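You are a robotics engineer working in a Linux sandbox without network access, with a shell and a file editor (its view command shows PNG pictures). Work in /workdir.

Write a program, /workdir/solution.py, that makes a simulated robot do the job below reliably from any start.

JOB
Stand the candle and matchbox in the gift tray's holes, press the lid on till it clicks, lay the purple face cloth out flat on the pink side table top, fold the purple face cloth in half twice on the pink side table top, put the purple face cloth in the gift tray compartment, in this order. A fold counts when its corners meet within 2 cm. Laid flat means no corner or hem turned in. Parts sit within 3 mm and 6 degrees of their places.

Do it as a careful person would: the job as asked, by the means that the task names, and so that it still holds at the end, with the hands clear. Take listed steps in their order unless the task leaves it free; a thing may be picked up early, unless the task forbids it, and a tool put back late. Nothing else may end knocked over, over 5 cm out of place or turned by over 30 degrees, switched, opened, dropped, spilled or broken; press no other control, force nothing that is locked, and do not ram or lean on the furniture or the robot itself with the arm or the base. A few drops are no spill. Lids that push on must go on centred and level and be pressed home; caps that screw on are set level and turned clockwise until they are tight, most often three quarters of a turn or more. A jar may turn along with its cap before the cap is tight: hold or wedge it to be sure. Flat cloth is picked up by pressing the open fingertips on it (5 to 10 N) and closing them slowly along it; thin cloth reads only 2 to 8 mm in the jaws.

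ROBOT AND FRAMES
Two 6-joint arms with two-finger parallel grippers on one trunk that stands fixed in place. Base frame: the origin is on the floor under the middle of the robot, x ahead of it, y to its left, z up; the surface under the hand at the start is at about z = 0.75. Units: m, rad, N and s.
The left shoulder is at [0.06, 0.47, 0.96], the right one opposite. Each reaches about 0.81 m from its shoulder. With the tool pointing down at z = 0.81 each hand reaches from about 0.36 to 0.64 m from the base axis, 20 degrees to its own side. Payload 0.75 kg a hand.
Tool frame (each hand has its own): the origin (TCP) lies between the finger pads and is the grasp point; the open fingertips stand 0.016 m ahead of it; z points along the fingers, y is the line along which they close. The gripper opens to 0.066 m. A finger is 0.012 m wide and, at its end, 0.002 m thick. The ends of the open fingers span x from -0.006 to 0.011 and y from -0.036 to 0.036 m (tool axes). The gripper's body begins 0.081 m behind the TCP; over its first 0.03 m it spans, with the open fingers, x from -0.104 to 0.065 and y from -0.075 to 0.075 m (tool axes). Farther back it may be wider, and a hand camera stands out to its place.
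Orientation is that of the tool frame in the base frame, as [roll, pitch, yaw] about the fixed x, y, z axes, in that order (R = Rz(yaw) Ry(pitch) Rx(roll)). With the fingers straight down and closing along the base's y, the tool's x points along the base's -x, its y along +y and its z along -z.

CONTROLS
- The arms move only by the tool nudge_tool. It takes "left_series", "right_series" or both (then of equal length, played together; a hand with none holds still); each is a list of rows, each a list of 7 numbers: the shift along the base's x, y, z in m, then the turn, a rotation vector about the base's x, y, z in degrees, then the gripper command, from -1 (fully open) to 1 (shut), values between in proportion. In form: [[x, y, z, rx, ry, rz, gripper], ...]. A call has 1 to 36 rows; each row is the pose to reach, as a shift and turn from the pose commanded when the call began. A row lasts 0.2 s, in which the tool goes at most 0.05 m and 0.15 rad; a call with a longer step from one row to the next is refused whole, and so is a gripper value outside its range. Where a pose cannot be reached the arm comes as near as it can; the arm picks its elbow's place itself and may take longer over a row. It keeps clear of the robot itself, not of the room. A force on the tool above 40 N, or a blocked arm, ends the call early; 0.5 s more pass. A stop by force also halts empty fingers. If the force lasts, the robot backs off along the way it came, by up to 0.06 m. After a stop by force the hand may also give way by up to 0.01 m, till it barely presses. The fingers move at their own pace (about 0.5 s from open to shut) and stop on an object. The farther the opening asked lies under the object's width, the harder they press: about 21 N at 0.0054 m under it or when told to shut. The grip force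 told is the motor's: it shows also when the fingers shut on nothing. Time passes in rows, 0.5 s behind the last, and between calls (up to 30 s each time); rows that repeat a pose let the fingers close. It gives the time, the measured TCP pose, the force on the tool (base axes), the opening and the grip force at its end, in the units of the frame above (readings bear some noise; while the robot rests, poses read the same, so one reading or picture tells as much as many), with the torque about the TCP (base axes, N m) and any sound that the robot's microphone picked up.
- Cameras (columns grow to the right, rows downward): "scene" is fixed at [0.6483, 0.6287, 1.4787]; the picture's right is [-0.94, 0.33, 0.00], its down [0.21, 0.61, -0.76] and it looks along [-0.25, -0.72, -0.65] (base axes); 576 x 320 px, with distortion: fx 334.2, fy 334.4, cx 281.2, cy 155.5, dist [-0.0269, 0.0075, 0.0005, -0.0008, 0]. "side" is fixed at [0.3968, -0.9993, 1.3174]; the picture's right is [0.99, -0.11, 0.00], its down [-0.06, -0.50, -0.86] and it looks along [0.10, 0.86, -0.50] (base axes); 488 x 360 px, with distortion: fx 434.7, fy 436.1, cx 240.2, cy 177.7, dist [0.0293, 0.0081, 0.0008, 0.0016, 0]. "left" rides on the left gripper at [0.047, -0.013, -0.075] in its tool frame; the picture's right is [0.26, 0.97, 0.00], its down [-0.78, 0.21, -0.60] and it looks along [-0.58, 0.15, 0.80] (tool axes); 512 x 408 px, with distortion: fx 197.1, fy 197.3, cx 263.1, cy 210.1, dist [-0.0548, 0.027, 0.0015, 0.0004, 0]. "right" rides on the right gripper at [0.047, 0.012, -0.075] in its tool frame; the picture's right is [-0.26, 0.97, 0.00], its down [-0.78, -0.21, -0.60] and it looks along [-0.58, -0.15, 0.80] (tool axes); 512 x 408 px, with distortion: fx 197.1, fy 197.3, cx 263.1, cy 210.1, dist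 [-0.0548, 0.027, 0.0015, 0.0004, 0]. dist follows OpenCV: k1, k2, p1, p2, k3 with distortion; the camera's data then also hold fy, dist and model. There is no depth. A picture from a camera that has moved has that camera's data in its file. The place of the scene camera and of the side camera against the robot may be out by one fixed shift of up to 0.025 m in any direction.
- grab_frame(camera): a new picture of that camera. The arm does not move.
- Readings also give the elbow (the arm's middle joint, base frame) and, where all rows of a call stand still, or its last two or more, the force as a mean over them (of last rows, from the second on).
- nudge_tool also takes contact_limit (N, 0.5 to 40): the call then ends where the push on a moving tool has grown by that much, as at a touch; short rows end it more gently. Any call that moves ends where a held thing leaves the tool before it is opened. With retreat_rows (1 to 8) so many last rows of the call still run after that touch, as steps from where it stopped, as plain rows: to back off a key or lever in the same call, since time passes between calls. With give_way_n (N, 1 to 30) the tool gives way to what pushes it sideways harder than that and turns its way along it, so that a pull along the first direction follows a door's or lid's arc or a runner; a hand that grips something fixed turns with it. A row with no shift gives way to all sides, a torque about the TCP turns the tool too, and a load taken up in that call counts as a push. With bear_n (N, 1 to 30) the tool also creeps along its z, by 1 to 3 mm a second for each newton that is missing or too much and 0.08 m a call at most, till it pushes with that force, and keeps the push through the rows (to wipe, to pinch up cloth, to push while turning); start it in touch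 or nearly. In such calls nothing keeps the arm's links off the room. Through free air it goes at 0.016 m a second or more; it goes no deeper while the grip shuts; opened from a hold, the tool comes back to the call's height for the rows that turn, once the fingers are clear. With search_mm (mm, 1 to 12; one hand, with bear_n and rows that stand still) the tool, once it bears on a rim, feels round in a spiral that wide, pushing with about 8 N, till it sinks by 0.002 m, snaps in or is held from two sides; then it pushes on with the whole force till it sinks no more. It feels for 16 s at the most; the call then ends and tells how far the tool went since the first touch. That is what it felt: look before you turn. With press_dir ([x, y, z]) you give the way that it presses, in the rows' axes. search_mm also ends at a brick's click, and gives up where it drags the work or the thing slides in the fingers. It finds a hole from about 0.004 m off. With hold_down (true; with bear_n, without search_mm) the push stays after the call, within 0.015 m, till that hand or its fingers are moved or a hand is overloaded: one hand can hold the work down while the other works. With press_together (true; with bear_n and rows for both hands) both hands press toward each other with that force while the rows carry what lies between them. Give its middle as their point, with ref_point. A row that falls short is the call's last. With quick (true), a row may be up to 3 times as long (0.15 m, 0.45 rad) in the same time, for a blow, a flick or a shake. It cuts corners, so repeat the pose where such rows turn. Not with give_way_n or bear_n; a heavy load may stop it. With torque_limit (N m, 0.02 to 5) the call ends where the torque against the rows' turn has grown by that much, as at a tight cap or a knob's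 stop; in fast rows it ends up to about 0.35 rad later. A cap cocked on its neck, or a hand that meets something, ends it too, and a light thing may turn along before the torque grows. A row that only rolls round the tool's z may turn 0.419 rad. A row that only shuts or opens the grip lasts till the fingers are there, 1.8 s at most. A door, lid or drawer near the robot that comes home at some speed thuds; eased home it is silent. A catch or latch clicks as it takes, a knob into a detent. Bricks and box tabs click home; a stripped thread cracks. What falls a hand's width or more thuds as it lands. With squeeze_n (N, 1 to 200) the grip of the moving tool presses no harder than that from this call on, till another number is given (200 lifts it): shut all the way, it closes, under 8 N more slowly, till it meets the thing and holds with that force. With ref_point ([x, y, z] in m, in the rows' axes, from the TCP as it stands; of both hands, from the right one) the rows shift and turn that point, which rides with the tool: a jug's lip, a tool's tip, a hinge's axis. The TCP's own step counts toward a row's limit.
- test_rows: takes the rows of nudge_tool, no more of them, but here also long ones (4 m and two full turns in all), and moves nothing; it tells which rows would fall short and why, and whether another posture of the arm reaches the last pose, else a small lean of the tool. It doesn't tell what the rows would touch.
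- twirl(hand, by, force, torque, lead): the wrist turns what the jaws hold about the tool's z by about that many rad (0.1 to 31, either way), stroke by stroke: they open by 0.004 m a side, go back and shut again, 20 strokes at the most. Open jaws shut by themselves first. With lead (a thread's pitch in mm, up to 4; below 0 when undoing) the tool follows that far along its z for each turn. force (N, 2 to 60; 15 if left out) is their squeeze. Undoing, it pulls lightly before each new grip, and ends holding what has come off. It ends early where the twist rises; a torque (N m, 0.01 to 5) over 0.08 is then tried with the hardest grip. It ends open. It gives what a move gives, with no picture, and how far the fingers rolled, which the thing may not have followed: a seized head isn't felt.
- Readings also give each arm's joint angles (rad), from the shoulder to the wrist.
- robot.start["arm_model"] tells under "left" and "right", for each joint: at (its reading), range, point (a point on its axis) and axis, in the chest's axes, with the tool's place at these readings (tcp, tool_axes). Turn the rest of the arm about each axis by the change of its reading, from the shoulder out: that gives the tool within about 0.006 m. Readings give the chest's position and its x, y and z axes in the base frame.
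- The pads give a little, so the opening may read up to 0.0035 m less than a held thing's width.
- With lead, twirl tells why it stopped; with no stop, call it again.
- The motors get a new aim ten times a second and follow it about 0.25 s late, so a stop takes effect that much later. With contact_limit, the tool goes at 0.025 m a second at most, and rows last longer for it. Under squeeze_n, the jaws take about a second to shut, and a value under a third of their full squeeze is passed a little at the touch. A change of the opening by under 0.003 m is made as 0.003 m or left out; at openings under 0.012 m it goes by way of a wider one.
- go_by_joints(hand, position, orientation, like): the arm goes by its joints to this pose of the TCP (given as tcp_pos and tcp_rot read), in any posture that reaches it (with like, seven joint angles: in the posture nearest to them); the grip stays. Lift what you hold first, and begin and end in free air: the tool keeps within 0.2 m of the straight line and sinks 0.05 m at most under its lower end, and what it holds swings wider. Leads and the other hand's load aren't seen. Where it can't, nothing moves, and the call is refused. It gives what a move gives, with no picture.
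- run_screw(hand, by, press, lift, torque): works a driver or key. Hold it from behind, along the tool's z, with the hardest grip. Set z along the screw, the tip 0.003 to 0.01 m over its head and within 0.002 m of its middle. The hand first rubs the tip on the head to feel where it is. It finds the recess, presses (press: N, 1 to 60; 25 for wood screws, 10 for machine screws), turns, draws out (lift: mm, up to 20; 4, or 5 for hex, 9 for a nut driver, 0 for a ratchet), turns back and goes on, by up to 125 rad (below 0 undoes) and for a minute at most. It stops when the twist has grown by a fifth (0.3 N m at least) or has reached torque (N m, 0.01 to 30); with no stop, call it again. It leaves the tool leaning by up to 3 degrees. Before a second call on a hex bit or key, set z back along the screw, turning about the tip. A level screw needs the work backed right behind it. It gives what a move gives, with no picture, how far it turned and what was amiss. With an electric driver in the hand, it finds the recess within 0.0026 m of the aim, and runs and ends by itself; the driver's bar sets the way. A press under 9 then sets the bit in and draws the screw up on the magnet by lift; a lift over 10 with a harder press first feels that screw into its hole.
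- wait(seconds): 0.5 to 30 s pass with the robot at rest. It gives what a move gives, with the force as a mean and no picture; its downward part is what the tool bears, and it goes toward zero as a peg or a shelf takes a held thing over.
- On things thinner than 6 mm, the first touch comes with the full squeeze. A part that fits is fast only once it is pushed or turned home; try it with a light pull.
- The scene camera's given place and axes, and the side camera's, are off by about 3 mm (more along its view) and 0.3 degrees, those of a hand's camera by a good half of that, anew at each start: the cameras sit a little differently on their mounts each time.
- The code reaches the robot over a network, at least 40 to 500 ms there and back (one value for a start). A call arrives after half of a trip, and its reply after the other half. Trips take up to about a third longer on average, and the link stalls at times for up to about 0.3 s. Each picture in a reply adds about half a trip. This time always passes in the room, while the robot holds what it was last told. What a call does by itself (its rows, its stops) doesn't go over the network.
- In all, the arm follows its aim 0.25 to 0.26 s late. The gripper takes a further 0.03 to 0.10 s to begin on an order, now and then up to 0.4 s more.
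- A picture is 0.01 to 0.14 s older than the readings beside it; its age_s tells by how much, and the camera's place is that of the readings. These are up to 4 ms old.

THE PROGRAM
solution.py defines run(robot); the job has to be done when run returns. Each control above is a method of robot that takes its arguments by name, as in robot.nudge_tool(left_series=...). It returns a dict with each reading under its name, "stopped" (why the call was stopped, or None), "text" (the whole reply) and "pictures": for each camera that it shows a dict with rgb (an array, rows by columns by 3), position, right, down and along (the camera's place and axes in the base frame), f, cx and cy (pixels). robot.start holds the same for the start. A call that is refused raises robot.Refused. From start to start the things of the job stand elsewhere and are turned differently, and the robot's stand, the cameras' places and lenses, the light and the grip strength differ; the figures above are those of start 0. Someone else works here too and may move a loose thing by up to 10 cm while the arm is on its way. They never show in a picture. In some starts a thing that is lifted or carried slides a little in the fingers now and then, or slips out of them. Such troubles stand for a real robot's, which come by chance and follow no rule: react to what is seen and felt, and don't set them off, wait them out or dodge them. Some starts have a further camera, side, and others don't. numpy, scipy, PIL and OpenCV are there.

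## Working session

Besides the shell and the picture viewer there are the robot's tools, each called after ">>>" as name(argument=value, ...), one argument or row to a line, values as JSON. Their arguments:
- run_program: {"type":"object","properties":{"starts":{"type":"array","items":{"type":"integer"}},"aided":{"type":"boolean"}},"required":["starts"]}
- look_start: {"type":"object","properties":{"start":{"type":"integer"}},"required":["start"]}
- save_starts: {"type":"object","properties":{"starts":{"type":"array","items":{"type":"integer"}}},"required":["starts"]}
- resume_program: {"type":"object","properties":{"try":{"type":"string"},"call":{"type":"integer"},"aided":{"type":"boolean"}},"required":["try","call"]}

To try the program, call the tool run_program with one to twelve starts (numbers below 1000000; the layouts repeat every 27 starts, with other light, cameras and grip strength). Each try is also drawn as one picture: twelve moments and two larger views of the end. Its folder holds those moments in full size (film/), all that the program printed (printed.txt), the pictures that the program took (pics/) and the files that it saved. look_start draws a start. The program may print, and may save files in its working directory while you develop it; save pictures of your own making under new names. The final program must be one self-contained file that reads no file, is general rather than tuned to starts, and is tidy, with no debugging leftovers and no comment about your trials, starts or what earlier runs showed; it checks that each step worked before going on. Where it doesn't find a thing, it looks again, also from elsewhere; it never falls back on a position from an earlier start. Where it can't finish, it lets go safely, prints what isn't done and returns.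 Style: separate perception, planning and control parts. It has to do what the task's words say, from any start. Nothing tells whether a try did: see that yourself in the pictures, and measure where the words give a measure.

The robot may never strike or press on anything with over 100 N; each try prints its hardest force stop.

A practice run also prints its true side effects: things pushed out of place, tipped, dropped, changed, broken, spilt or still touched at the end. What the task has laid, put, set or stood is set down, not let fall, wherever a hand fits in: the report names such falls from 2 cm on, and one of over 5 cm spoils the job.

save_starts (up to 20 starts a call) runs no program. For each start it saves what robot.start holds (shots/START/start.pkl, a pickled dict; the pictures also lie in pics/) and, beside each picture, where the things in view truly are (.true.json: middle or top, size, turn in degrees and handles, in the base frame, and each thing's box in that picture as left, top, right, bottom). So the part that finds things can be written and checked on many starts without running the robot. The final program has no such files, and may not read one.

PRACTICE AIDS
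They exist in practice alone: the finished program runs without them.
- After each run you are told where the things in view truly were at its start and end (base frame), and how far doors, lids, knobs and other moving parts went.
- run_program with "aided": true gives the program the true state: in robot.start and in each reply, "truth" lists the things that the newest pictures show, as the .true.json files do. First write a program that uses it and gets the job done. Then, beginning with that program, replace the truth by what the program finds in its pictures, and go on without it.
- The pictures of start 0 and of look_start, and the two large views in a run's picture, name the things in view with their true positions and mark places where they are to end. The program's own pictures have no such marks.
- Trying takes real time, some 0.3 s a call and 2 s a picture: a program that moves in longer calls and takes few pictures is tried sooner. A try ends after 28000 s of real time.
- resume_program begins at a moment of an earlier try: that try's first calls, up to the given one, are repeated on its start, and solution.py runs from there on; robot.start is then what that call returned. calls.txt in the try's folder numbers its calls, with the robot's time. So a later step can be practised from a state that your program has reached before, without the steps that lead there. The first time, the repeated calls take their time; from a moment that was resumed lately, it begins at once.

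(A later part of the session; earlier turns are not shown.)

```bash
cd /workdir; cat dev/src/44_cloth_plan*; cat dev/src/50_run*
```

```text
@dataclass
class Pinch:
    """A way to pick up cloth: the inner finger presses on spot, and the outer one comes along inward."""

    side: str
    corner: Corner
    spot: np.ndarray
    inward: np.ndarray
    gap: float
    pose: np.ndarray


class ClothWork:
    """Brings the cloth over to the free part of the table, flattens it, folds it and packs it."""

    GAP, DEPTH, MARGIN = 0.048, 0.036, 0.011
    MOST_LEAN = 0.64
    HANG = 0.32

    def __init__(self, hands):
        self.hands, self.world = hands, hands.world
        self.chance = np.random.default_rng(0)
        self.near = self.stack = None

    @property
    def origin(self):
        wall = carry(invert(self.world.table) @ self.world.tray, np.c_[rectangle(TRAY_HALF), np.zeros(4)])
        return np.array([-TABLE_HALF[0], wall[:, 1].max()])

    def place(self, depth, across):
        """A point of the plan by its distances from the table's near edge and from the tray."""
        return carry(self.world.table, np.r_[self.origin + [depth, across], 0])[:2]

    def measure(self, points):
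        """The reverse of place."""
        return carry(invert(self.world.table), at_height(points))[..., :2] - self.origin

    def in_order(self, corners):
        """Counter-clockwise corners, beginning with the near right one."""
        return np.roll(corners, -np.argmin(self.measure(corners).sum(axis=1)), axis=0)

    # ---- Looking

    def find(self):
        """Look for the cloth from one place after another."""
        spots = [("right", spot) for spot in lookouts(self.world)] + [("left", at_height(self.place(0.15, 0.2)))]
        for side, spot in [("scene", None)] + spots:
            if side in SIDES:
                view = self.view_from_above(side, spot)
            else:
                view = View(self.hands.picture(side))
                view.table = view.region(self.world.table_outline())
            points = cloth_points(view, self.world)
            if len(points):
                self.near = points[:, :2].mean(axis=0)
                yield
        raise Unfinished("the cloth was not found")

    def view_from_above(self, side, spot):
        hands, other = self.hands, SIDES[side == "left"]
        hands.gap[side] = FULL_OPENING
        hands.travel({side: hands.viewpoint(side, at_height(spot), 0.42), other: hands.rest(other)})
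        return hands.look(side)

    def survey(self, layers=1):
        """The cloth's outline, from as many views as it takes."""
        hands, heights = self.hands, layer_heights(layers) + (layers > 1) * self.world.floor(self.near)
        side = "left" if self.measure(self.near)[1] > -0.05 else "right"
        views = [self.view_from_above(side, self.near)]
        outline = Outline(views, self.near, heights)
        while outline.area and not outline.whole and len(views) < 3:
            views.append(hands.look_at(side, at_height(outline.points[outline.cut].mean(axis=0)), 0.36))
            outline = Outline(views, outline.middle, heights)
        if outline.area:
            self.near = outline.middle
        return outline

    # ---- Picking up and letting go

    def plan_pinch(self, side, corner, wanted=None, gap=GAP):
        """The pinch at a corner that the hand can make with its jaws closing nearest to a direction."""
        first, second = unit(corner.runs)
        wanted = corner.inward if wanted is None else wanted
        options = [(share, unit(first + share * (second - first))) for share in np.linspace(0, 1, 9)]
        for share, inward in sorted(options, key=lambda option: -option[1] @ wanted):
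            aside = unit(corner.inward - (corner.inward @ inward) * inward) * abs(2 * share - 1)
            spot = corner.point + self.DEPTH * inward + self.MARGIN * aside
            pinch = self.pinch_at(side, corner, spot, inward, gap)
            if pinch:
                return pinch
        return None

    def pinch_at(self, side, corner, spot, inward, gap, step=0.0):
        """A pinch that the hand can make, or None. The inner finger stands higher than the outer by step."""
        middle = spot - inward * gap / 2
        azimuth = self.world.linkage[side].azimuth(middle)
        yaw = azimuth + wrap(bearing(inward) + np.pi / 2 - azimuth, np.pi)
        if self.measure(spot)[0] < 0.008:
            return None
        for lean in sorted(np.arange(-0.4, self.MOST_LEAN + 0.01, 0.04), key=abs):
            rotation = leaning(leaning(upright(yaw), lean, yaw), np.arcsin(step / gap), bearing(inward))
            pose = tip_pose(at_height(middle, self.world.floor(spot) + 0.003 + step / 2), rotation)
            shut = shifted(pose, np.r_[spot - middle, 0.02])
            if (self.hands.reaches(side, pose) and self.hands.reaches(side, shut)
                    and self.world.is_free(np.r_[hand_points(pose, gap), hand_points(shut, 0)])):
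                return Pinch(side, corner, spot, inward, gap, pose)
        return None

    def hover(self, pinches, height=0.1):
        hands = self.hands
        hands.gap.update({pinch.side: pinch.gap for pinch in pinches})
        goals = {side: self.hands.rest(side) for side in SIDES}
        goals.update({pinch.side: hands.within_reach(pinch.side, shifted(pinch.pose, UP * height)) for pinch in pinches})
        return hands.travel(goals)

    def look_closely(self, pinch):
        """The pinch, planned anew from the hand's own picture of its corner."""
        view = self.hands.look(pinch.side)
        corner = Outline([view], pinch.corner.point).corner_near(pinch.corner.point, 0.025)
        close = corner and pinch.corner.doubt is not None and self.plan_pinch(pinch.side, corner, pinch.inward, pinch.gap)
        return close or pinch

    def pick_up(self, pinches, layers=0):
        """Make the pinches, and note where the inner fingers came down. If one fails, all let go."""
        hands, sides = self.hands, [pinch.side for pinch in pinches]
        hands.touch({pinch.side: pinch.pose for pinch in pinches}, 7)
        for pinch in pinches:
            pinch.spot = self.world.tip(pinch.side)[:2] + pinch.inward * pinch.gap / 2
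            if layers:
                self.world.felt_height(pinch.side, 0.003 * layers)
        hands.slide_jaws({pinch.side: pinch.inward for pinch in pinches}, 0, 7)
        hands.shift(sides, UP * 0.035)
        if not all(map(hands.holds, sides)):
            self.let_go(sides)
            return False
        return True

    def pick_up_corners(self, pinches):
        self.hover(pinches)
        return self.pick_up([self.look_closely(pinch) for pinch in pinches])

    def let_go(self, sides, sweep=np.zeros(2), gap=0.045):
        """Open the jaws, brush along the table by sweep and lift the hands."""
        hands = self.hands
        hands.grip(sides, gap)
        poses = {side: shifted(self.world.tool(side), np.r_[sweep, 0]) for side in sides}
        hands.follow({side: [pose, shifted(pose, UP * 0.02 - 0.05 * pose[:3, 2])] for side, pose in poses.items()}, 0.02)

    def holding(self, side, point, height, yaw, lean=0.0):
        """The most upright free pose with the fingertips over a point, leaning away from the shoulder."""
        tip = at_height(point, height)
        azimuth = self.world.linkage[side].azimuth(tip)
        poses = [hand_pose(tip, yaw, angle, azimuth)
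                 for angle in sorted(np.arange(-0.4, 0.95, 0.03), key=lambda angle: abs(angle - lean))]
        poses = [pose for pose in poses if self.hands.reaches(side, pose)] or [self.hands.within_reach(side, poses[-1])]
        return next((pose for pose in poses if self.world.is_free(hand_points(pose, 0.02))), poses[0])

    def holding_both(self, middle, hem, height, yaws):
        """Poses for both hands at the ends of a hem, leaning apart if they need the room."""
        for lean in np.arange(0.1, 0.8, 0.1):
            poses = {side: self.holding(side, middle + sign * hem / 2, height, yaws[side], lean)
                     for side, sign in zip(SIDES, (1, -1))}
            if distance_between(poses) > 0.055:
                break
        return poses

    def carry_both(self, steps, pace=0.03):
        """Take both hands through a list of pose pairs. Tells whether both still hold the cloth."""
        self.hands.follow({side: [step[side] for step in steps] for side in SIDES}, pace)
        return all(map(self.hands.holds, SIDES))

    def hem(self):
        return (self.world.tip("left") - self.world.tip("right"))[:2]

    # ---- Flattening

    def lay_by_corner(self, side):
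        """Lift the cloth by the one point that a hand holds, and trail it out over the free part of the table."""
        start = self.world.tip(side)[:2]
        over, first, end = (self.place(*spot) for spot in (
            ((0.06, 0.17), (0.06, 0.23), (0.27, 0.08)) if side == "right" else ((0.26, 0.33), (0.23, 0.29), (0.05, 0.08))))
        rest = self.place(0.26, -0.2) if self.measure(start)[1] < -0.2 else (start + over) / 2
        way = [(start, 0.3), (rest, 0.42), (over, 0.39), (first, 0.28), ((first + end) / 2, 0.12), (end, 0.018)]
        azimuth = self.world.linkage[side].azimuth
        self.hands.follow({side: [self.holding(side, point, height, azimuth(point)) for point, height in way]}, 0.03)
        if self.hands.holds(side):
            self.near = (over + end) / 2
        else:
            self.near = self.world.tip(side)[:2]
        self.let_go([side])

    def stretch(self):
        """Move the hands apart until the cloth between them stops them. Returns the span."""
        spans = [np.linalg.norm(self.hem())]
        while spans[-1] < 0.28 and all(map(self.hands.holds, SIDES)):
            self.hands.shift(["left"], np.r_[0.012 * unit(self.hem()), 0], 0.004)
            spans.append(np.linalg.norm(self.hem()))
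            if len(spans) > 2 and spans[-1] - spans[-2] < 0.007:
                break
        return spans[-1] - 0.004

    def spread(self):
        """Hang the cloth from both hands, pull its top edge straight and draw it over the table's edge."""
        world = self.world
        hem, start = self.hem(), (world.tip("left") + world.tip("right"))[:2] / 2
        across = self.place(0, 1) - self.place(0, 0)
        swing, span = wrap(bearing(across) - bearing(hem)), np.linalg.norm(hem)
        hang = self.place(0.14, 0.062 + min(span, 0.2) / 2)
        first = {side: yaw_of(world.tool(side)) for side in SIDES}
        yaws = {side: np.clip(wrap(first[side] + swing), *limits)
                for side, limits in zip(SIDES, ((-1.6, 0.8), (-0.8, 1.6)))}
        steps = [self.holding_both(start + share * (hang - start),
                                   heading(bearing(hem) + share * swing) * (span - share * max(0.01, span - 0.2)), height,
                                   {side: first[side] + share * (yaws[side] - first[side]) for side in SIDES})
                 for share, height in ((0.05, 0.08), (0.3, 0.2), (0.6, 0.28), (1, self.HANG))]
        if self.carry_both(steps):
            span = self.stretch()
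            far = np.clip(PLATFORM[0] + 0.3 - self.place(0, 0)[0], 0.268, 0.275)
            way = [(-0.015, 0.31), (-0.015, 0.13), (0.1, 0.04), (far - 0.03, 0.025), (far, 0.016)]
            steps = [self.holding_both(self.place(depth, 0.062 + span / 2), span * across, height, yaws)
                     for depth, height in way]
        if all(map(self.hands.holds, SIDES)) and self.carry_both(steps):
            self.near = self.place(0.16, 0.062 + span / 2)
            return self.let_go(SIDES, self.place(0.01, 0) - self.place(0, 0))
        self.recover()

    def recover(self):
        """Lay the cloth down after a hand has lost it."""
        holders = [side for side in SIDES if self.hands.holds(side)][:1]
        empty = [side for side in SIDES if side not in holders]
        self.hands.grip(empty, 0.045)
        self.hands.travel({side: self.hands.rest(side) for side in empty}, 0.2)
        for side in holders:
            self.lay_by_corner(side)

    def rate_pair(self, a, b):
        """How likely it is that holding two points of the outline leads to a flat cloth."""
        length, way = np.linalg.norm(b.point - a.point), unit(b.point - a.point)
        trust = [0.0 if corner.doubt is None else 0.15 + 0.85 / (1 + (corner.doubt / 4.5) ** 4) for corner in (a, b)]
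        runs = [min(1, max(corner.runs @ toward * (unit(corner.runs) @ toward > 0.97)) / length)
                for corner, toward in ((a, way), (b, -way))]
        is_hem = np.exp(-((length - CLOTH_SIDE) / 0.018) ** 2) * min(trust) * (0.5 + sum(runs))
        return 2 * is_hem + np.dot(trust, 1 + 0.7 * np.square(runs)) + 10 * min(length, 0.24) - 2.5 * (length > 0.29)

    def choose_pair(self, outline, luck):
        """Pinches for both hands at the most promising two points, or None."""
        points = outline.corners + list(outline.edge_points())
        pairs = [(self.rate_pair(a, b) + 0.3 * unit(b.point - a.point)[1] + luck * self.chance.normal(), i, j)
                 for i, a in enumerate(points) for j, b in enumerate(points)
                 if np.linalg.norm(b.point - a.point) > 0.14 and b.point[1] > a.point[1] - 0.03]
        plan = cache(lambda side, index: self.plan_pinch(side, points[index]))
        for _, i, j in sorted(pairs, reverse=True):
            pinches = [plan("right", i), plan("left", j)]
            if all(pinches) and np.linalg.norm(pinches[0].spot - pinches[1].spot) > 0.12:
                poses = {pinch.side: shifted(pinch.pose, np.r_[pinch.inward * pinch.gap / 2, 0]) for pinch in pinches}
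                if distance_between(poses, self.GAP) > 0.045:
                    return pinches
        return None

    def pinch_anywhere(self, outline):
        """A pinch at some point of the outline, or failing that inside it."""
        points = list(outline.edge_points())
        for index in self.chance.permutation(len(points)):
            point = points[index]
            for depth, side in product((self.DEPTH, 0.07), SIDES):
                pinch = self.pinch_at(side, point, point.point + depth * point.inward, point.inward, self.GAP)
                if pinch:
                    return pinch
        raise Unfinished("the cloth is out of reach")

    def flat_corners(self, outline):
        """The cloth's corners if it lies flat, from the near right one counter-clockwise, or None."""
        if not outline.whole:
            return None
        corners = outline.box()
        sides = np.linalg.norm(corners - np.roll(corners, 1, axis=0), axis=1)
        if sides.min() < CLOTH_SIDE - 0.011 or outline.misfit(corners) > 0.009:
            return None
        return self.in_order(corners)

    def flatten(self):
        """Work the cloth until it lies flat where it can be folded. Returns its corners."""
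        stale, search = 0, self.find()
        for _ in range(30):
            outline = self.near is not None and self.survey()
            if not outline or outline.area < 0.004:
                next(search)
                continue
            corners = self.flat_corners(outline)
            if corners is not None and self.has_room(corners):
                return corners
            stale += 1
            pair = self.choose_pair(outline, 0.1 * stale) if stale < 5 else None
            if pair:
                if self.pick_up_corners(pair):
                    self.spread()
                continue
            stale = 0
            singles = [self.plan_pinch(side, corner) for corner in outline.corners for side in SIDES]
            single = min(filter(None, singles), key=lambda pinch: pinch.corner.doubt + self.chance.normal(), default=None)
            single = single or self.pinch_anywhere(outline)
            if self.pick_up_corners([single]):
                self.lay_by_corner(single.side)
        raise Unfinished("the cloth does not lie flat")

    # ---- Folding

    AIM1, AIM2, SHARE2 = np.array([[0.006, -0.01], [0.006, -0.01]]), np.array([0.012, 0.0]), 0.5
    RELEASE = 0.058

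    def has_room(self, corners):
        """Whether the hands can take the near corners and lay them on the far ones."""
        return np.all(self.measure(corners[1:3])[:, 0] < [0.33, 0.308]) and self.fold_pinches(corners) is not None

    def fold_pinches(self, corners):
        """Pinches for the two near corners, closing along the sides, or None."""
        pinches = []
        for side, (near, far, other) in (("right", corners[[0, 1, 3]]), ("left", corners[[3, 2, 0]])):
            pinches.append(self.plan_pinch(side, Corner(near, np.array([other - near, far - near]), 0.0), far - near))
        return pinches if all(pinches) else None

    def arc(self, pinches, ends, way, steps):
        """Carry pinched cloth through shares of the way to its ends, at given heights. The jaws end up mirrored."""
        paths = {}
        for pinch, end in zip(pinches, ends):
            spin = 2 * wrap(bearing(way) - bearing(pinch.inward))
            paths[pinch.side] = [self.hands.posture(pinch.side, at_height(pinch.spot + share * (end - pinch.spot), height),
                                                    turn(UP * share * spin) @ pinch.pose[:3, :3], np.r_[0.03 * way, 0.01])
                                 for share, height in steps]
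        self.hands.follow(paths, 0.02)
        return {side: path[-1] for side, path in paths.items()}

    def fold_over(self, pinches, ends, way, height, aim_anew):
        """Fold pinched cloth over, aim anew when it is nearly there, and pin it while the jaws open."""
        hands, sides = self.hands, [pinch.side for pinch in pinches]
        self.arc(pinches, ends, way, [(0.12, 0.06), (0.45, 0.11), (0.78, 0.07)])
        hands.settle(self.arc(pinches, aim_anew(), way, [(0.93, height + 0.02), (1, height)]), 0.003, 1)
        hands.press(sides, 4, 1.2)
        hands.slide_jaws({side: -way for side in sides}, self.RELEASE, 4)
        hands.shift(sides, UP * 0.07)

    def first_fold(self, corners):
        """Lay the near hem on the far one, a little to the right, as the second fold will push it back."""
        pinches = self.fold_pinches(corners)
        self.hover(pinches)
        pinches = [self.look_closely(pinch) for pinch in pinches]
        if not self.pick_up(pinches, 1):
            return
        way = unit(corners[1] + corners[2] - corners[0] - corners[3])
        offsets = np.array([pinch.spot - pinch.corner.point for pinch in pinches])
        offsets += self.AIM1 @ [way, left_of(way)] - 2 * np.outer(offsets @ way, way)

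        def aim_anew():
            seen = [Outline([self.hands.look(pinch.side)], far).corner_near(far, 0.03)
                    for pinch, far in zip(pinches, corners[1:3])]
            return [corner.point if corner else far for corner, far in zip(seen, corners[1:3])] + offsets

        self.near = corners.mean(axis=0) + way * CLOTH_SIDE / 4
        self.fold_over(pinches, corners[1:3] + offsets, way, 0.018, aim_anew)

    def second_fold(self, corners):
        """Lay the strip's left end on its right one."""
        start, end = corners[[3, 0]] + self.SHARE2 * (corners[[2, 1]] - corners[[3, 0]])
        way = unit(end - start)
        pinch = self.pinch_at("left", None, start + 0.042 * way, way, 0.056, 0.005)
        if not pinch:
            return
        self.hover([pinch])
        self.hands.look("left")
        if not self.pick_up([pinch]):
            return
        offset = pinch.spot - start
        end = end + offset + self.AIM2 @ [way, left_of(way)] - 2 * (offset @ way) * way

        def aim_anew():
            outline = Outline([self.hands.look("left")], end, layer_heights(2))
            return [end + way * outline.edge_shift(corners[:2], way)]

        self.near = corners.mean(axis=0) + way * CLOTH_SIDE / 4
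        self.fold_over([pinch], [end], way, 0.026, aim_anew)

    def folded_corners(self, layers):
        """The corners of the cloth's outline if that fits a neat stack of so many layers, else None."""
        outline = self.survey(layers)
        if not outline.whole:
            return None
        corners = self.in_order(outline.box())
        sides = np.linalg.norm(corners - np.roll(corners, -1, axis=0), axis=1)
        expected = np.tile([0.141, 0.275 if layers == 2 else 0.147], 2)
        return corners if np.abs(sides - expected).max() < 0.02 and outline.misfit(corners) < 0.025 else None

    def fold(self):
        """Lay the cloth out and fold it twice, beginning again if a fold turns out badly."""
        for _ in range(8):
            self.first_fold(self.flatten())
            strip = self.folded_corners(2)
            if strip is not None:
                self.second_fold(strip)
                self.stack = self.folded_corners(4)
                if self.stack is not None:
                    return
        raise Unfinished("the folds did not come out neatly")

    # ---- Packing

    PACK_DEPTH, PACK_STEP, PACK_SHARE = 0.052, 0.018, 0.65

    def slide(self, side, corners, goal):
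        """Press the open fingers on the folded cloth, and draw it to a place and square to the tray."""
        hands, middle = self.hands, corners.mean(axis=0)
        spin = wrap(bearing(self.world.tray[:, 0]) - bearing(corners[1] + corners[2] - corners[0] - corners[3]), np.pi / 2)
        hands.gap[side] = FULL_OPENING
        pose = hands.posture(side, at_height(middle, self.world.floor(middle) + 0.016), spare=np.r_[goal - middle, 0])
        self.hover([Pinch(side, None, middle, None, FULL_OPENING, pose)], 0.04)
        hands.touch({side: pose}, 3)
        hands.drag(side, np.r_[goal - middle, 0, UP * spin], 3)
        hands.shift([side], UP * 0.07)
        self.near = goal

    def pack(self, corners):
        """Pinch all layers at their loose edge, and draw them over the tray's wall into the compartment."""
        hands, middle = self.hands, corners.mean(axis=0)
        way = unit(corners[2] + corners[3] - corners[0] - corners[1])
        spot = corners[0] + self.PACK_SHARE * (corners[1] - corners[0]) + self.PACK_DEPTH * way
        pinch = self.pinch_at("right", None, spot, way, FULL_OPENING, self.PACK_STEP)
        if not pinch:
            return
        self.hover([pinch])
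        hands.look("right")
        if not self.pick_up([pinch]):
            return
        self.near = self.world.in_tray(COMPARTMENT)[:2]
        goal = self.near + pinch.spot - middle
        steps = [(pinch.spot, 0.06), ((pinch.spot + goal) / 2, 0.07), (goal + 0.03 * way, 0.06), (goal, 0.035)]
        hands.follow({"right": [hands.posture("right", at_height(*step), pinch.pose[:3, :3]) for step in steps]}, 0.015)
        hands.grip(["right"], FULL_OPENING, 4, {"right": np.r_[-way * 0.03, 0.004]})
        hands.shift(["right"], UP * 0.08)

    def stow(self):
        """Bring the folded cloth into the compartment."""
        for _ in range(3):
            self.slide("left", self.stack, self.place(self.measure(self.world.in_tray(COMPARTMENT)[:2])[0], 0.118))
            self.stack = self.folded_corners(4)
            if self.stack is not None:
                self.pack(self.stack)
                self.stack = self.folded_corners(4)
            if self.stack is None:
                self.fold()
            elif all(self.world.floor(corner) == TRAY_FLOOR for corner in self.stack):
                return
        raise Unfinished("the cloth is not in the compartment")
def withdraw(hands):
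    """Set down whatever is held, and take the hands clear of the work."""
    for side in SIDES:
        if hands.holds(side):
            hands.follow({side: [shifted(hands.world.tool(side), UP * (TABLE_Z - hands.world.tip(side)[2]))]}, contact_limit=8)
            hands.grip([side], FULL_OPENING, 3)
    hands.travel({side: hands.rest(side) for side in SIDES}, 0.15)


def run(robot):
    hands = Hands(robot, World(robot.start))
    parts, cloth = PartWork(hands), ClothWork(hands)
    steps = [("find the tray", lambda: get_bearings(hands)),
             ("look over the table", parts.take_stock),
             ("stand the candle in its hole", lambda: parts.fit(CANDLE)),
             ("stand the matchbox in its slot", lambda: parts.fit(MATCHBOX)),
             ("put the lid on", lambda: parts.fit(LID)),
             ("press the lid home", parts.press_lid),
             ("lay the cloth out and fold it twice", cloth.fold),
             ("put the cloth in the compartment", cloth.stow)]
    for done, (_, step) in enumerate(steps):
        try:
            step()
        except (Unfinished, robot.Refused) as trouble:
            print(f"Stopped: {trouble}. Not done: {'; '.join(name for name, _ in steps[done:])}.")
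            break
    withdraw(hands)
```

```bash
cd /workdir; cat dev/src/10_base.py dev/src/30_control.py dev/src/40_start.py
```

```text
"""Pack a gift tray with two arms: candle, matchbox, lid, then a flattened and folded face cloth.

The file has four parts: geometry, perception, control and planning. The motors' readings are a
few degrees out, so every hand picture is also used to calibrate its arm against the edges of the
table and the tray. Planning and control work in these corrected poses (4 x 4 matrices, base frame).
"""
from copy import copy
from dataclasses import dataclass
from functools import cache
from itertools import product

import cv2
import numpy as np
from scipy.ndimage import gaussian_filter1d, map_coordinates, maximum_filter1d
from scipy.spatial.transform import Rotation

# Sizes of the things, in metres. The tray's frame has its y towards the compartment.
TABLE_Z = 0.75
TABLE_HALF = np.array([0.2605, 0.61])
TRAY_HALF = np.array([0.102, 0.141])
TRAY_HEIGHT = 0.0243
TRAY_FLOOR = 0.005
ROUND_HOLE = np.array([0.0421, -0.0986])
SLOT = np.array([-0.0561, -0.0987])
COMPARTMENT = np.array([0.0, 0.039])
COMPARTMENT_HALF = 0.095
CLOTH_SIDE = 0.27
CLOTH_THICKNESS = 0.004

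# What the hands keep clear of: the front and the height of the robot's platform, and the parts
# of the table, in its frame, from an x and a y on, that hold other things up to a height.
PLATFORM = (0.205, 0.135)
CLUTTER = [(0.135, 0.075, 0.11), (0.09, 0.29, 0.13), (-0.3, 0.52, 0.06), (0.25, -1.0, 1.0)]

# The gripper, in its tool frame. A finger's outline is given for zero opening: both corners of
# its tip and a point on each of the two edges that lead back from them. The body's is one half.
FULL_OPENING = 0.066
FINGERTIP = np.array([0.003, 0.0, 0.016])
FINGER_END = np.array([[-0.004, 0.0, 0.015], [0.009, 0.0, 0.017]])
FINGER_OUTLINE = np.array([[8.25, 0.62, 17.96], [-0.64, -0.5, 14.93],
                           [18.75, 18.47, -29.87], [-17.28, 4.18, -30.08]]) / 1000
HAND_BODY = np.array([[0.065, 0.02], [0.02, 0.075], [-0.02, 0.075], [-0.055, 0.03], [-0.104, 0.02]])
SIDES = ("left", "right")
UP = np.array([0.0, 0.0, 1.0])


class Unfinished(Exception):
    """A step cannot be completed."""


# ======================================================================================
# Geometry
# ======================================================================================

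def unit(vector):
    return vector / (np.linalg.norm(vector, axis=-1, keepdims=True) + 1e-12)


def heading(angle):
    return np.array([np.cos(angle), np.sin(angle)])


def bearing(vector):
    return np.arctan2(vector[1], vector[0])


def left_of(vector):
    return unit(np.array([-vector[1], vector[0]]))


def crossing(point, direction, other_point, other_direction):
    share = np.linalg.lstsq(np.c_[direction, -other_direction], other_point - point, rcond=None)[0][0]
    return point + share * direction


def wrap(angle, period=2 * np.pi):
    return (angle + period / 2) % period - period / 2


def at_height(xy, height=0.0):
    """Points of the plan, raised to a height over the table."""
    xy = np.asarray(xy, float)[..., :2]
    return np.concatenate([xy, np.full(xy.shape[:-1] + (1,), TABLE_Z + height)], axis=-1)


def turn(rotvec):
    return cv2.Rodrigues(np.asarray(rotvec, float))[0]


def rotvec_of(matrix):
    return Rotation.from_matrix(matrix[:3, :3]).as_rotvec()


def frame(rotation=np.eye(3), origin=(0, 0, 0)):
    pose = np.eye(4)
    pose[:3, :3], pose[:3, 3] = rotation, origin
    return pose


def invert(pose):
    return frame(pose[:3, :3].T, -pose[:3, :3].T @ pose[:3, 3])


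def carry(pose, points):
    return np.asarray(points) @ pose[:3, :3].T + pose[:3, 3]


def shifted(pose, shift):
    return frame(pose[:3, :3], pose[:3, 3] + shift)


def twisted(pose, twist):
    """The pose shifted by twist[:3] and turned about its own origin by twist[3:]."""
    return frame(turn(twist[3:]) @ pose[:3, :3], pose[:3, 3] + twist[:3])


def twist_between(start, end):
    return np.r_[end[:3, 3] - start[:3, 3], rotvec_of(end[:3, :3] @ start[:3, :3].T)]


def on_table(x, y, yaw):
    return frame(turn(UP * yaw), (x, y, TABLE_Z))


def rectangle(half):
    return np.array([[-1, -1], [1, -1], [1, 1], [-1, 1]]) * np.asarray(half, float)


def upright(yaw):
    """A hand's rotation with the fingers straight down. Its camera looks along the yaw, its jaws close across it."""
    return turn(UP * yaw) @ np.diag([-1.0, 1.0, -1.0])


def leaning(rotation, lean, towards):
    """A hand's rotation with the fingers swung towards a bearing."""
    return turn(np.r_[heading(towards - np.pi / 2), 0] * lean) @ rotation


def tip_pose(tip, rotation):
    return frame(rotation, np.asarray(tip) - rotation @ FINGERTIP)


def hand_pose(tip, yaw, lean=0.0, towards=None):
    return tip_pose(tip, leaning(upright(yaw), lean, yaw if towards is None else towards))


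def yaw_of(pose):
    return bearing([pose[1, 1], -pose[0, 1]])


def hand_points(pose, gap):
    """Points that outline a hand's fingers and body."""
    finger = np.concatenate(np.linspace(FINGER_OUTLINE[:2], FINGER_OUTLINE[2:], 5)) + [0, gap / 2, 0]
    half = np.concatenate([finger] + [np.c_[HAND_BODY, np.full(len(HAND_BODY), z)] for z in (-0.081, -0.12)])
    return carry(pose, np.r_[half, half * [1, -1, 1]])


def distance_between(poses, gap=0.0):
    """The room that is left between the two hands."""
    left, right = (hand_points(poses[side], gap) for side in SIDES)
    return np.linalg.norm(left[:, None] - right, axis=2).min()


def room_over(points, tops):
    """The least distance between points and things that reach from the table up to their tops."""
    offsets = points[:, None] - tops
    return np.linalg.norm(np.maximum(offsets, [-np.inf, -np.inf, 0]), axis=2).min()


class Linkage:
    """Kinematics of one arm."""

    def __init__(self, model, chest):
        self.real = np.any(model["axis"], axis=1)
        self.zero = np.array(model["at"])[self.real]
        self.limits = np.array(model["range"])[self.real]
        self.axes = unit(np.array(model["axis"])[self.real]) @ chest[:3, :3].T
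        self.points = carry(chest, np.array(model["point"])[self.real])
        axes = Rotation.from_matrix(np.transpose(model["tool_axes"])).as_matrix()
        self.tool = chest @ frame(axes, model["tcp"])
        self.shoulder = self.points[1]

    def forward(self, angles):
        """Tool pose, its Jacobian and the joints' places."""
        pose, axes, points = np.eye(4), [], []
        for axis, point, angle in zip(self.axes, self.points, angles - self.zero):
            axes.append(pose[:3, :3] @ axis)
            points.append(carry(pose, point))
            rotation = turn(axis * angle)
            pose = pose @ frame(rotation, point - rotation @ point)
        pose, axes, points = pose @ self.tool, np.array(axes), np.array(points)
        return pose, np.r_[np.cross(axes, pose[:3, 3] - points).T, axes.T], points

    def inverse(self, pose, angles):
        """Joint angles for a pose, found from nearby ones."""
        for _ in range(25):
            now, jacobian, _ = self.forward(angles)
            error = twist_between(now, pose)
            if np.linalg.norm(error) < 2e-4:
                break
            step = np.linalg.solve(jacobian.T @ jacobian + 2e-4 * np.eye(6), jacobian.T @ error)
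            angles = np.clip(angles + step / max(1, np.abs(step).max() / 0.5), *self.limits.T)
        return angles

    def stretch(self, pose):
        """Distance from the shoulder to the wrist that a tool pose needs."""
        wrist = carry(pose @ invert(self.tool), self.points[4])
        return np.linalg.norm(wrist - self.shoulder)

    def azimuth(self, point):
        return bearing(np.asarray(point)[:2] - self.shoulder[:2])


# ======================================================================================
# Control
# ======================================================================================

def in_steps(tracks, shift, angle):
    """Lists of poses, filled in alike so that no step is longer than a shift or an angle."""
    filled = [track[:1] for track in tracks]
    for legs in zip(*(zip(track, track[1:]) for track in tracks)):
        twists = np.array([twist_between(*leg) for leg in legs])
        count = int((np.linalg.norm(twists.reshape(-1, 2, 3), axis=2) / [shift, angle]).max()) + 1
        for poses, (start, _), twist in zip(filled, legs, twists):
            poses += [twisted(start, twist * (k + 1) / count) for k in range(count)]
    return filled


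class Hands:
    """Moves the arms to corrected poses, takes pictures and keeps the world up to date."""

    LONGEST = 0.59
    FRICTION = np.array([3.5, 13, 9.5, 3.5, 5, 6.5]) / 1000

    def __init__(self, robot, world):
        self.robot, self.world, self.heard = robot, world, ""
        self.gap = {side: FULL_OPENING for side in SIDES}
        self.lag = {side: np.zeros(6) for side in SIDES}

    def posture(self, side, tip, rotation=None, spare=np.zeros(3)):
        """A pose with the fingertips at tip, leaning away from a rotation no more than the arm's reach needs.

        From there the hand can go on by the shift spare.
        """
        azimuth = self.world.linkage[side].azimuth(tip)
        rotation = upright(azimuth) if rotation is None else rotation
        for lean in np.arange(0, 0.91, 0.02):
            pose = tip_pose(tip, leaning(rotation, lean, azimuth))
            if self.reaches(side, pose) and self.reaches(side, shifted(pose, spare)):
                break
        return pose

    def reaches(self, side, pose):
        return self.world.linkage[side].stretch(pose) < self.LONGEST

    def _nudge(self, series, **options):
        reply = self.robot.nudge_tool(**{side + "_series": rows for side, rows in series.items()}, **options)
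        self.world.take_readings(reply)
        self.heard += str(reply.get("heard", ""))
        if reply["stopped"] or "bear_n" in options:
            self.lag.update({side: np.zeros(6) for side in series})
        return reply

    def _row(self, side, twist=np.zeros(6)):
        grip = np.clip(1 - 2 * self.gap[side] / FULL_OPENING, -1, 1)
        return [float(value) for value in np.r_[twist[:3], np.degrees(twist[3:]), grip]]

    def _aims(self, side, poses):
        """What to command for each pose: its reading, led by the lag that friction gives each joint."""
        linkage, lag = self.world.linkage[side], self.lag[side]
        angles = last = linkage.inverse(poses[0], self.world.angles[side])
        aims = []
        for pose in poses:
            reading, angles = self.world.reading_for(side, pose, angles)
            moved = np.abs(angles - last) > 0.001
            lag, last = np.where(moved, np.sign(angles - last) * self.FRICTION, lag), np.where(moved, angles, last)
            aims.append(twisted(reading, linkage.forward(angles)[1] @ lag))
        self.lag[side] = lag
        return aims

    def follow(self, paths, pace=0.035, **options):
        """Take the hands together through their lists of poses. Tells whether nothing stopped them."""
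        sides = list(paths)
        tracks = in_steps([[self.world.tool(side)] + list(paths[side]) for side in sides], pace, 0.12)
        aims = in_steps([self._aims(side, track[:23]) for side, track in zip(sides, tracks)], 0.049, 0.147)
        series = {side: [self._row(side, twist_between(track[0], pose)) for pose in track[1:37]]
                  for side, track in zip(sides, aims)}
        if self._nudge(series, **options)["stopped"]:
            return False
        return len(tracks[0]) <= 23 or self.follow({side: track[23:] for side, track in zip(sides, tracks)}, pace, **options)

    def miss(self, side, pose):
        """How far the hand is from a pose, with a turn counted as the shift it makes 4 cm away."""
        twist = twist_between(self.world.tool(side), pose)
        return np.hypot(np.linalg.norm(twist[:3]), 0.04 * np.linalg.norm(twist[3:]))

    def settle(self, goals, within=0.0015, tries=3):
        """Move to poses, and correct for what the soft joints fall short."""
        for _ in range(tries):
            paths = {side: [pose] for side, pose in goals.items() if self.miss(side, pose) > within}
            if not paths or not self.follow(paths, 0.02):
                break

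    def route(self, side, goal, height):
        """Poses that lead up to a height over the table, across, and down to a goal."""
        linkage, now = self.world.linkage[side], self.world.tool(side)
        ends = [shifted(pose, UP * max(0, TABLE_Z + height - carry(pose, FINGERTIP)[2])) for pose in (now, goal)]
        tips = [carry(pose, FINGERTIP) for pose in ends]
        rolls = [wrap(yaw_of(pose) - linkage.azimuth(tip)) for pose, tip in zip(ends, tips)]
        middle = np.mean(tips, axis=0)
        halfway = frame(turn(UP * (np.mean(rolls) - rolls[0] + linkage.azimuth(middle) - linkage.azimuth(tips[0])))
                        @ now[:3, :3], np.mean(ends, axis=0)[:3, 3])
        way = ends[:1] + [halfway] * int(abs(rolls[1] - rolls[0]) > 2) + ends[1:]
        return [self.within_reach(side, pose) for pose in way] + [goal]

    def within_reach(self, side, pose):
        linkage = self.world.linkage[side]
        excess = max(0, linkage.stretch(pose) - self.LONGEST - 0.005)
        return shifted(pose, -1.1 * excess * np.r_[heading(linkage.azimuth(pose[:3, 3])), 0])

    def travel(self, goals, height=0.11, pace=0.04):
        routes = {side: self.route(side, goal, height) for side, goal in goals.items()}
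        longest = max(map(len, routes.values()))
        return self.follow({side: way[:1] * (longest - len(way)) + way for side, way in routes.items()}, pace)

    def shift(self, sides, shift, pace=0.02):
        return self.follow({side: [self.within_reach(side, shifted(self.world.tool(side), shift))] for side in sides}, pace)

    def grip(self, sides, gap, rows=1, drift=None, **options):
        """Bring the jaws to a gap, in as many equal steps as rows, while each hand drifts by a shift."""
        series, start = {side: [] for side in sides}, dict(self.gap)
        for share in np.linspace(0, 1, rows + 1)[1:]:
            for side in sides:
                self.gap[side] = start[side] + share * (gap - start[side])
                series[side].append(self._row(side, share * np.r_[drift[side] if drift else np.zeros(3), 0, 0, 0]))
        return self._nudge(series, **options)

    def press(self, sides, force, seconds=1.0, **options):
        """Creep straight down and bear on what is there."""
        series = {side: [self._row(side)] * int(np.ceil(seconds / 0.2)) for side in sides}
        return self._nudge(series, bear_n=force, press_dir=[0, 0, -1], **options)

    def touch(self, poses, force):
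        """Come down gently to poses just over a surface, and bear on it."""
        self.follow({side: [shifted(pose, UP * rise) for rise in (0.025, 0.012, 0)] for side, pose in poses.items()}, 0.012)
        self.press(list(poses), force, 0.8)

    def slide_jaws(self, still, gap, force):
        """Shut or open the jaws while they bear down, so that the finger that lies a given way stays put."""
        drift = {side: np.r_[way * 0.6 * (self.gap[side] - gap), 0] for side, way in still.items()}
        self.grip(list(still), gap, 4, drift, bear_n=force, press_dir=[0, 0, -1])
        self.grip(list(still), gap)

    def drag(self, side, twist, force):
        """Shift and turn a hand while it bears down."""
        count = int(np.linalg.norm(twist * [1, 1, 1, 0.2, 0.2, 0.2]) / 0.012) + 2
        rows = [self._row(side, share * twist) for share in np.linspace(0, 1, count)[1:]]
        self._nudge({side: rows}, bear_n=force, press_dir=[0, 0, -1])

    def rest(self, side, height=0.2):
        """A pose out of the other hand's way."""
        across = 0.42 if side == "left" else -0.15
        return self.posture(side, carry(self.world.table, [0.1 - TABLE_HALF[0], across, height]))

    def holds(self, side):
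        return self.world.opening[side] > self.gap[side] + 0.0012

    def viewpoint(self, side, target, distance, lean=0.0):
        """A hand pose whose camera has a point in the clear part of its picture."""
        mount = self.world.mount[side]
        spot = carry(mount, distance * unit(np.array([0.0, -0.55, 1.0])))
        yaw = self.world.linkage[side].azimuth(target)
        for lean in np.arange(lean, 1.0, 0.04):
            rotation = hand_pose(target, yaw, lean)[:3, :3]
            pose = frame(rotation, target - rotation @ spot)
            if self.reaches(side, pose):
                break
        return pose

    def picture(self, camera):
        return self.robot.grab_frame(camera=camera)["pictures"][camera]

    def look(self, side, covered=None):
        """Take a picture with a hand's camera and calibrate the arm by it, but for what is covered in it."""
        view = self.world.hand_view(side, self.picture(side))
        if covered:
            view.covered = covered(view)
        self.world.register([view])
        if view.tray_match < 0.25:
            self.world.refind_tray(view, View(self.picture("scene")))
        return view

    def look_at(self, side, target, distance, lean=0.0):
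        self.travel({side: self.viewpoint(side, target, distance, lean)})
        return self.look(side)

# ======================================================================================
# Planning
# ======================================================================================

def get_bearings(hands):
    """Find the table and the tray, and calibrate both arms by them."""
    world, pictures = hands.world, hands.robot.start["pictures"]
    for attempt in range(4):
        first = [world.hand_view(side, pictures[side]) for side in SIDES]
        views = [View(pictures["scene"])] + first
        if world.find_table(views) and world.find_tray(views):
            hands.travel({"left": hands.viewpoint("left", world.in_tray([0, 0.12]), 0.33),
                          "right": hands.viewpoint("right", world.in_tray([0, -0.2]), 0.4)})
            second = [world.hand_view(side, hands.picture(side)) for side in SIDES]
            if world.calibrate(first + second):
                for view in second:
                    world.register([view])
                if world.orient_tray(second[1]):
                    return
        hands.travel({side: hands.posture(side, at_height([0.35 + 0.04 * attempt, sign * (0.4 - 0.06 * attempt)], 0.3))
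                      for side, sign in zip(SIDES, (1, -1))}, 0.2)
        pictures = {camera: hands.picture(camera) for camera in ("scene",) + SIDES}
    raise Unfinished("the tray was not found")


def lookouts(world):
    """Points to look at, one after another, so as to see all of the table that the right hand works on."""
    spots = [(-0.1, -0.36), (0.07, -0.13), (0.09, -0.42), (-0.1, -0.1), (-0.15, -0.5), (0.0, 0.1)]
    return list(carry(world.table, np.c_[spots, np.zeros(len(spots))]))
```

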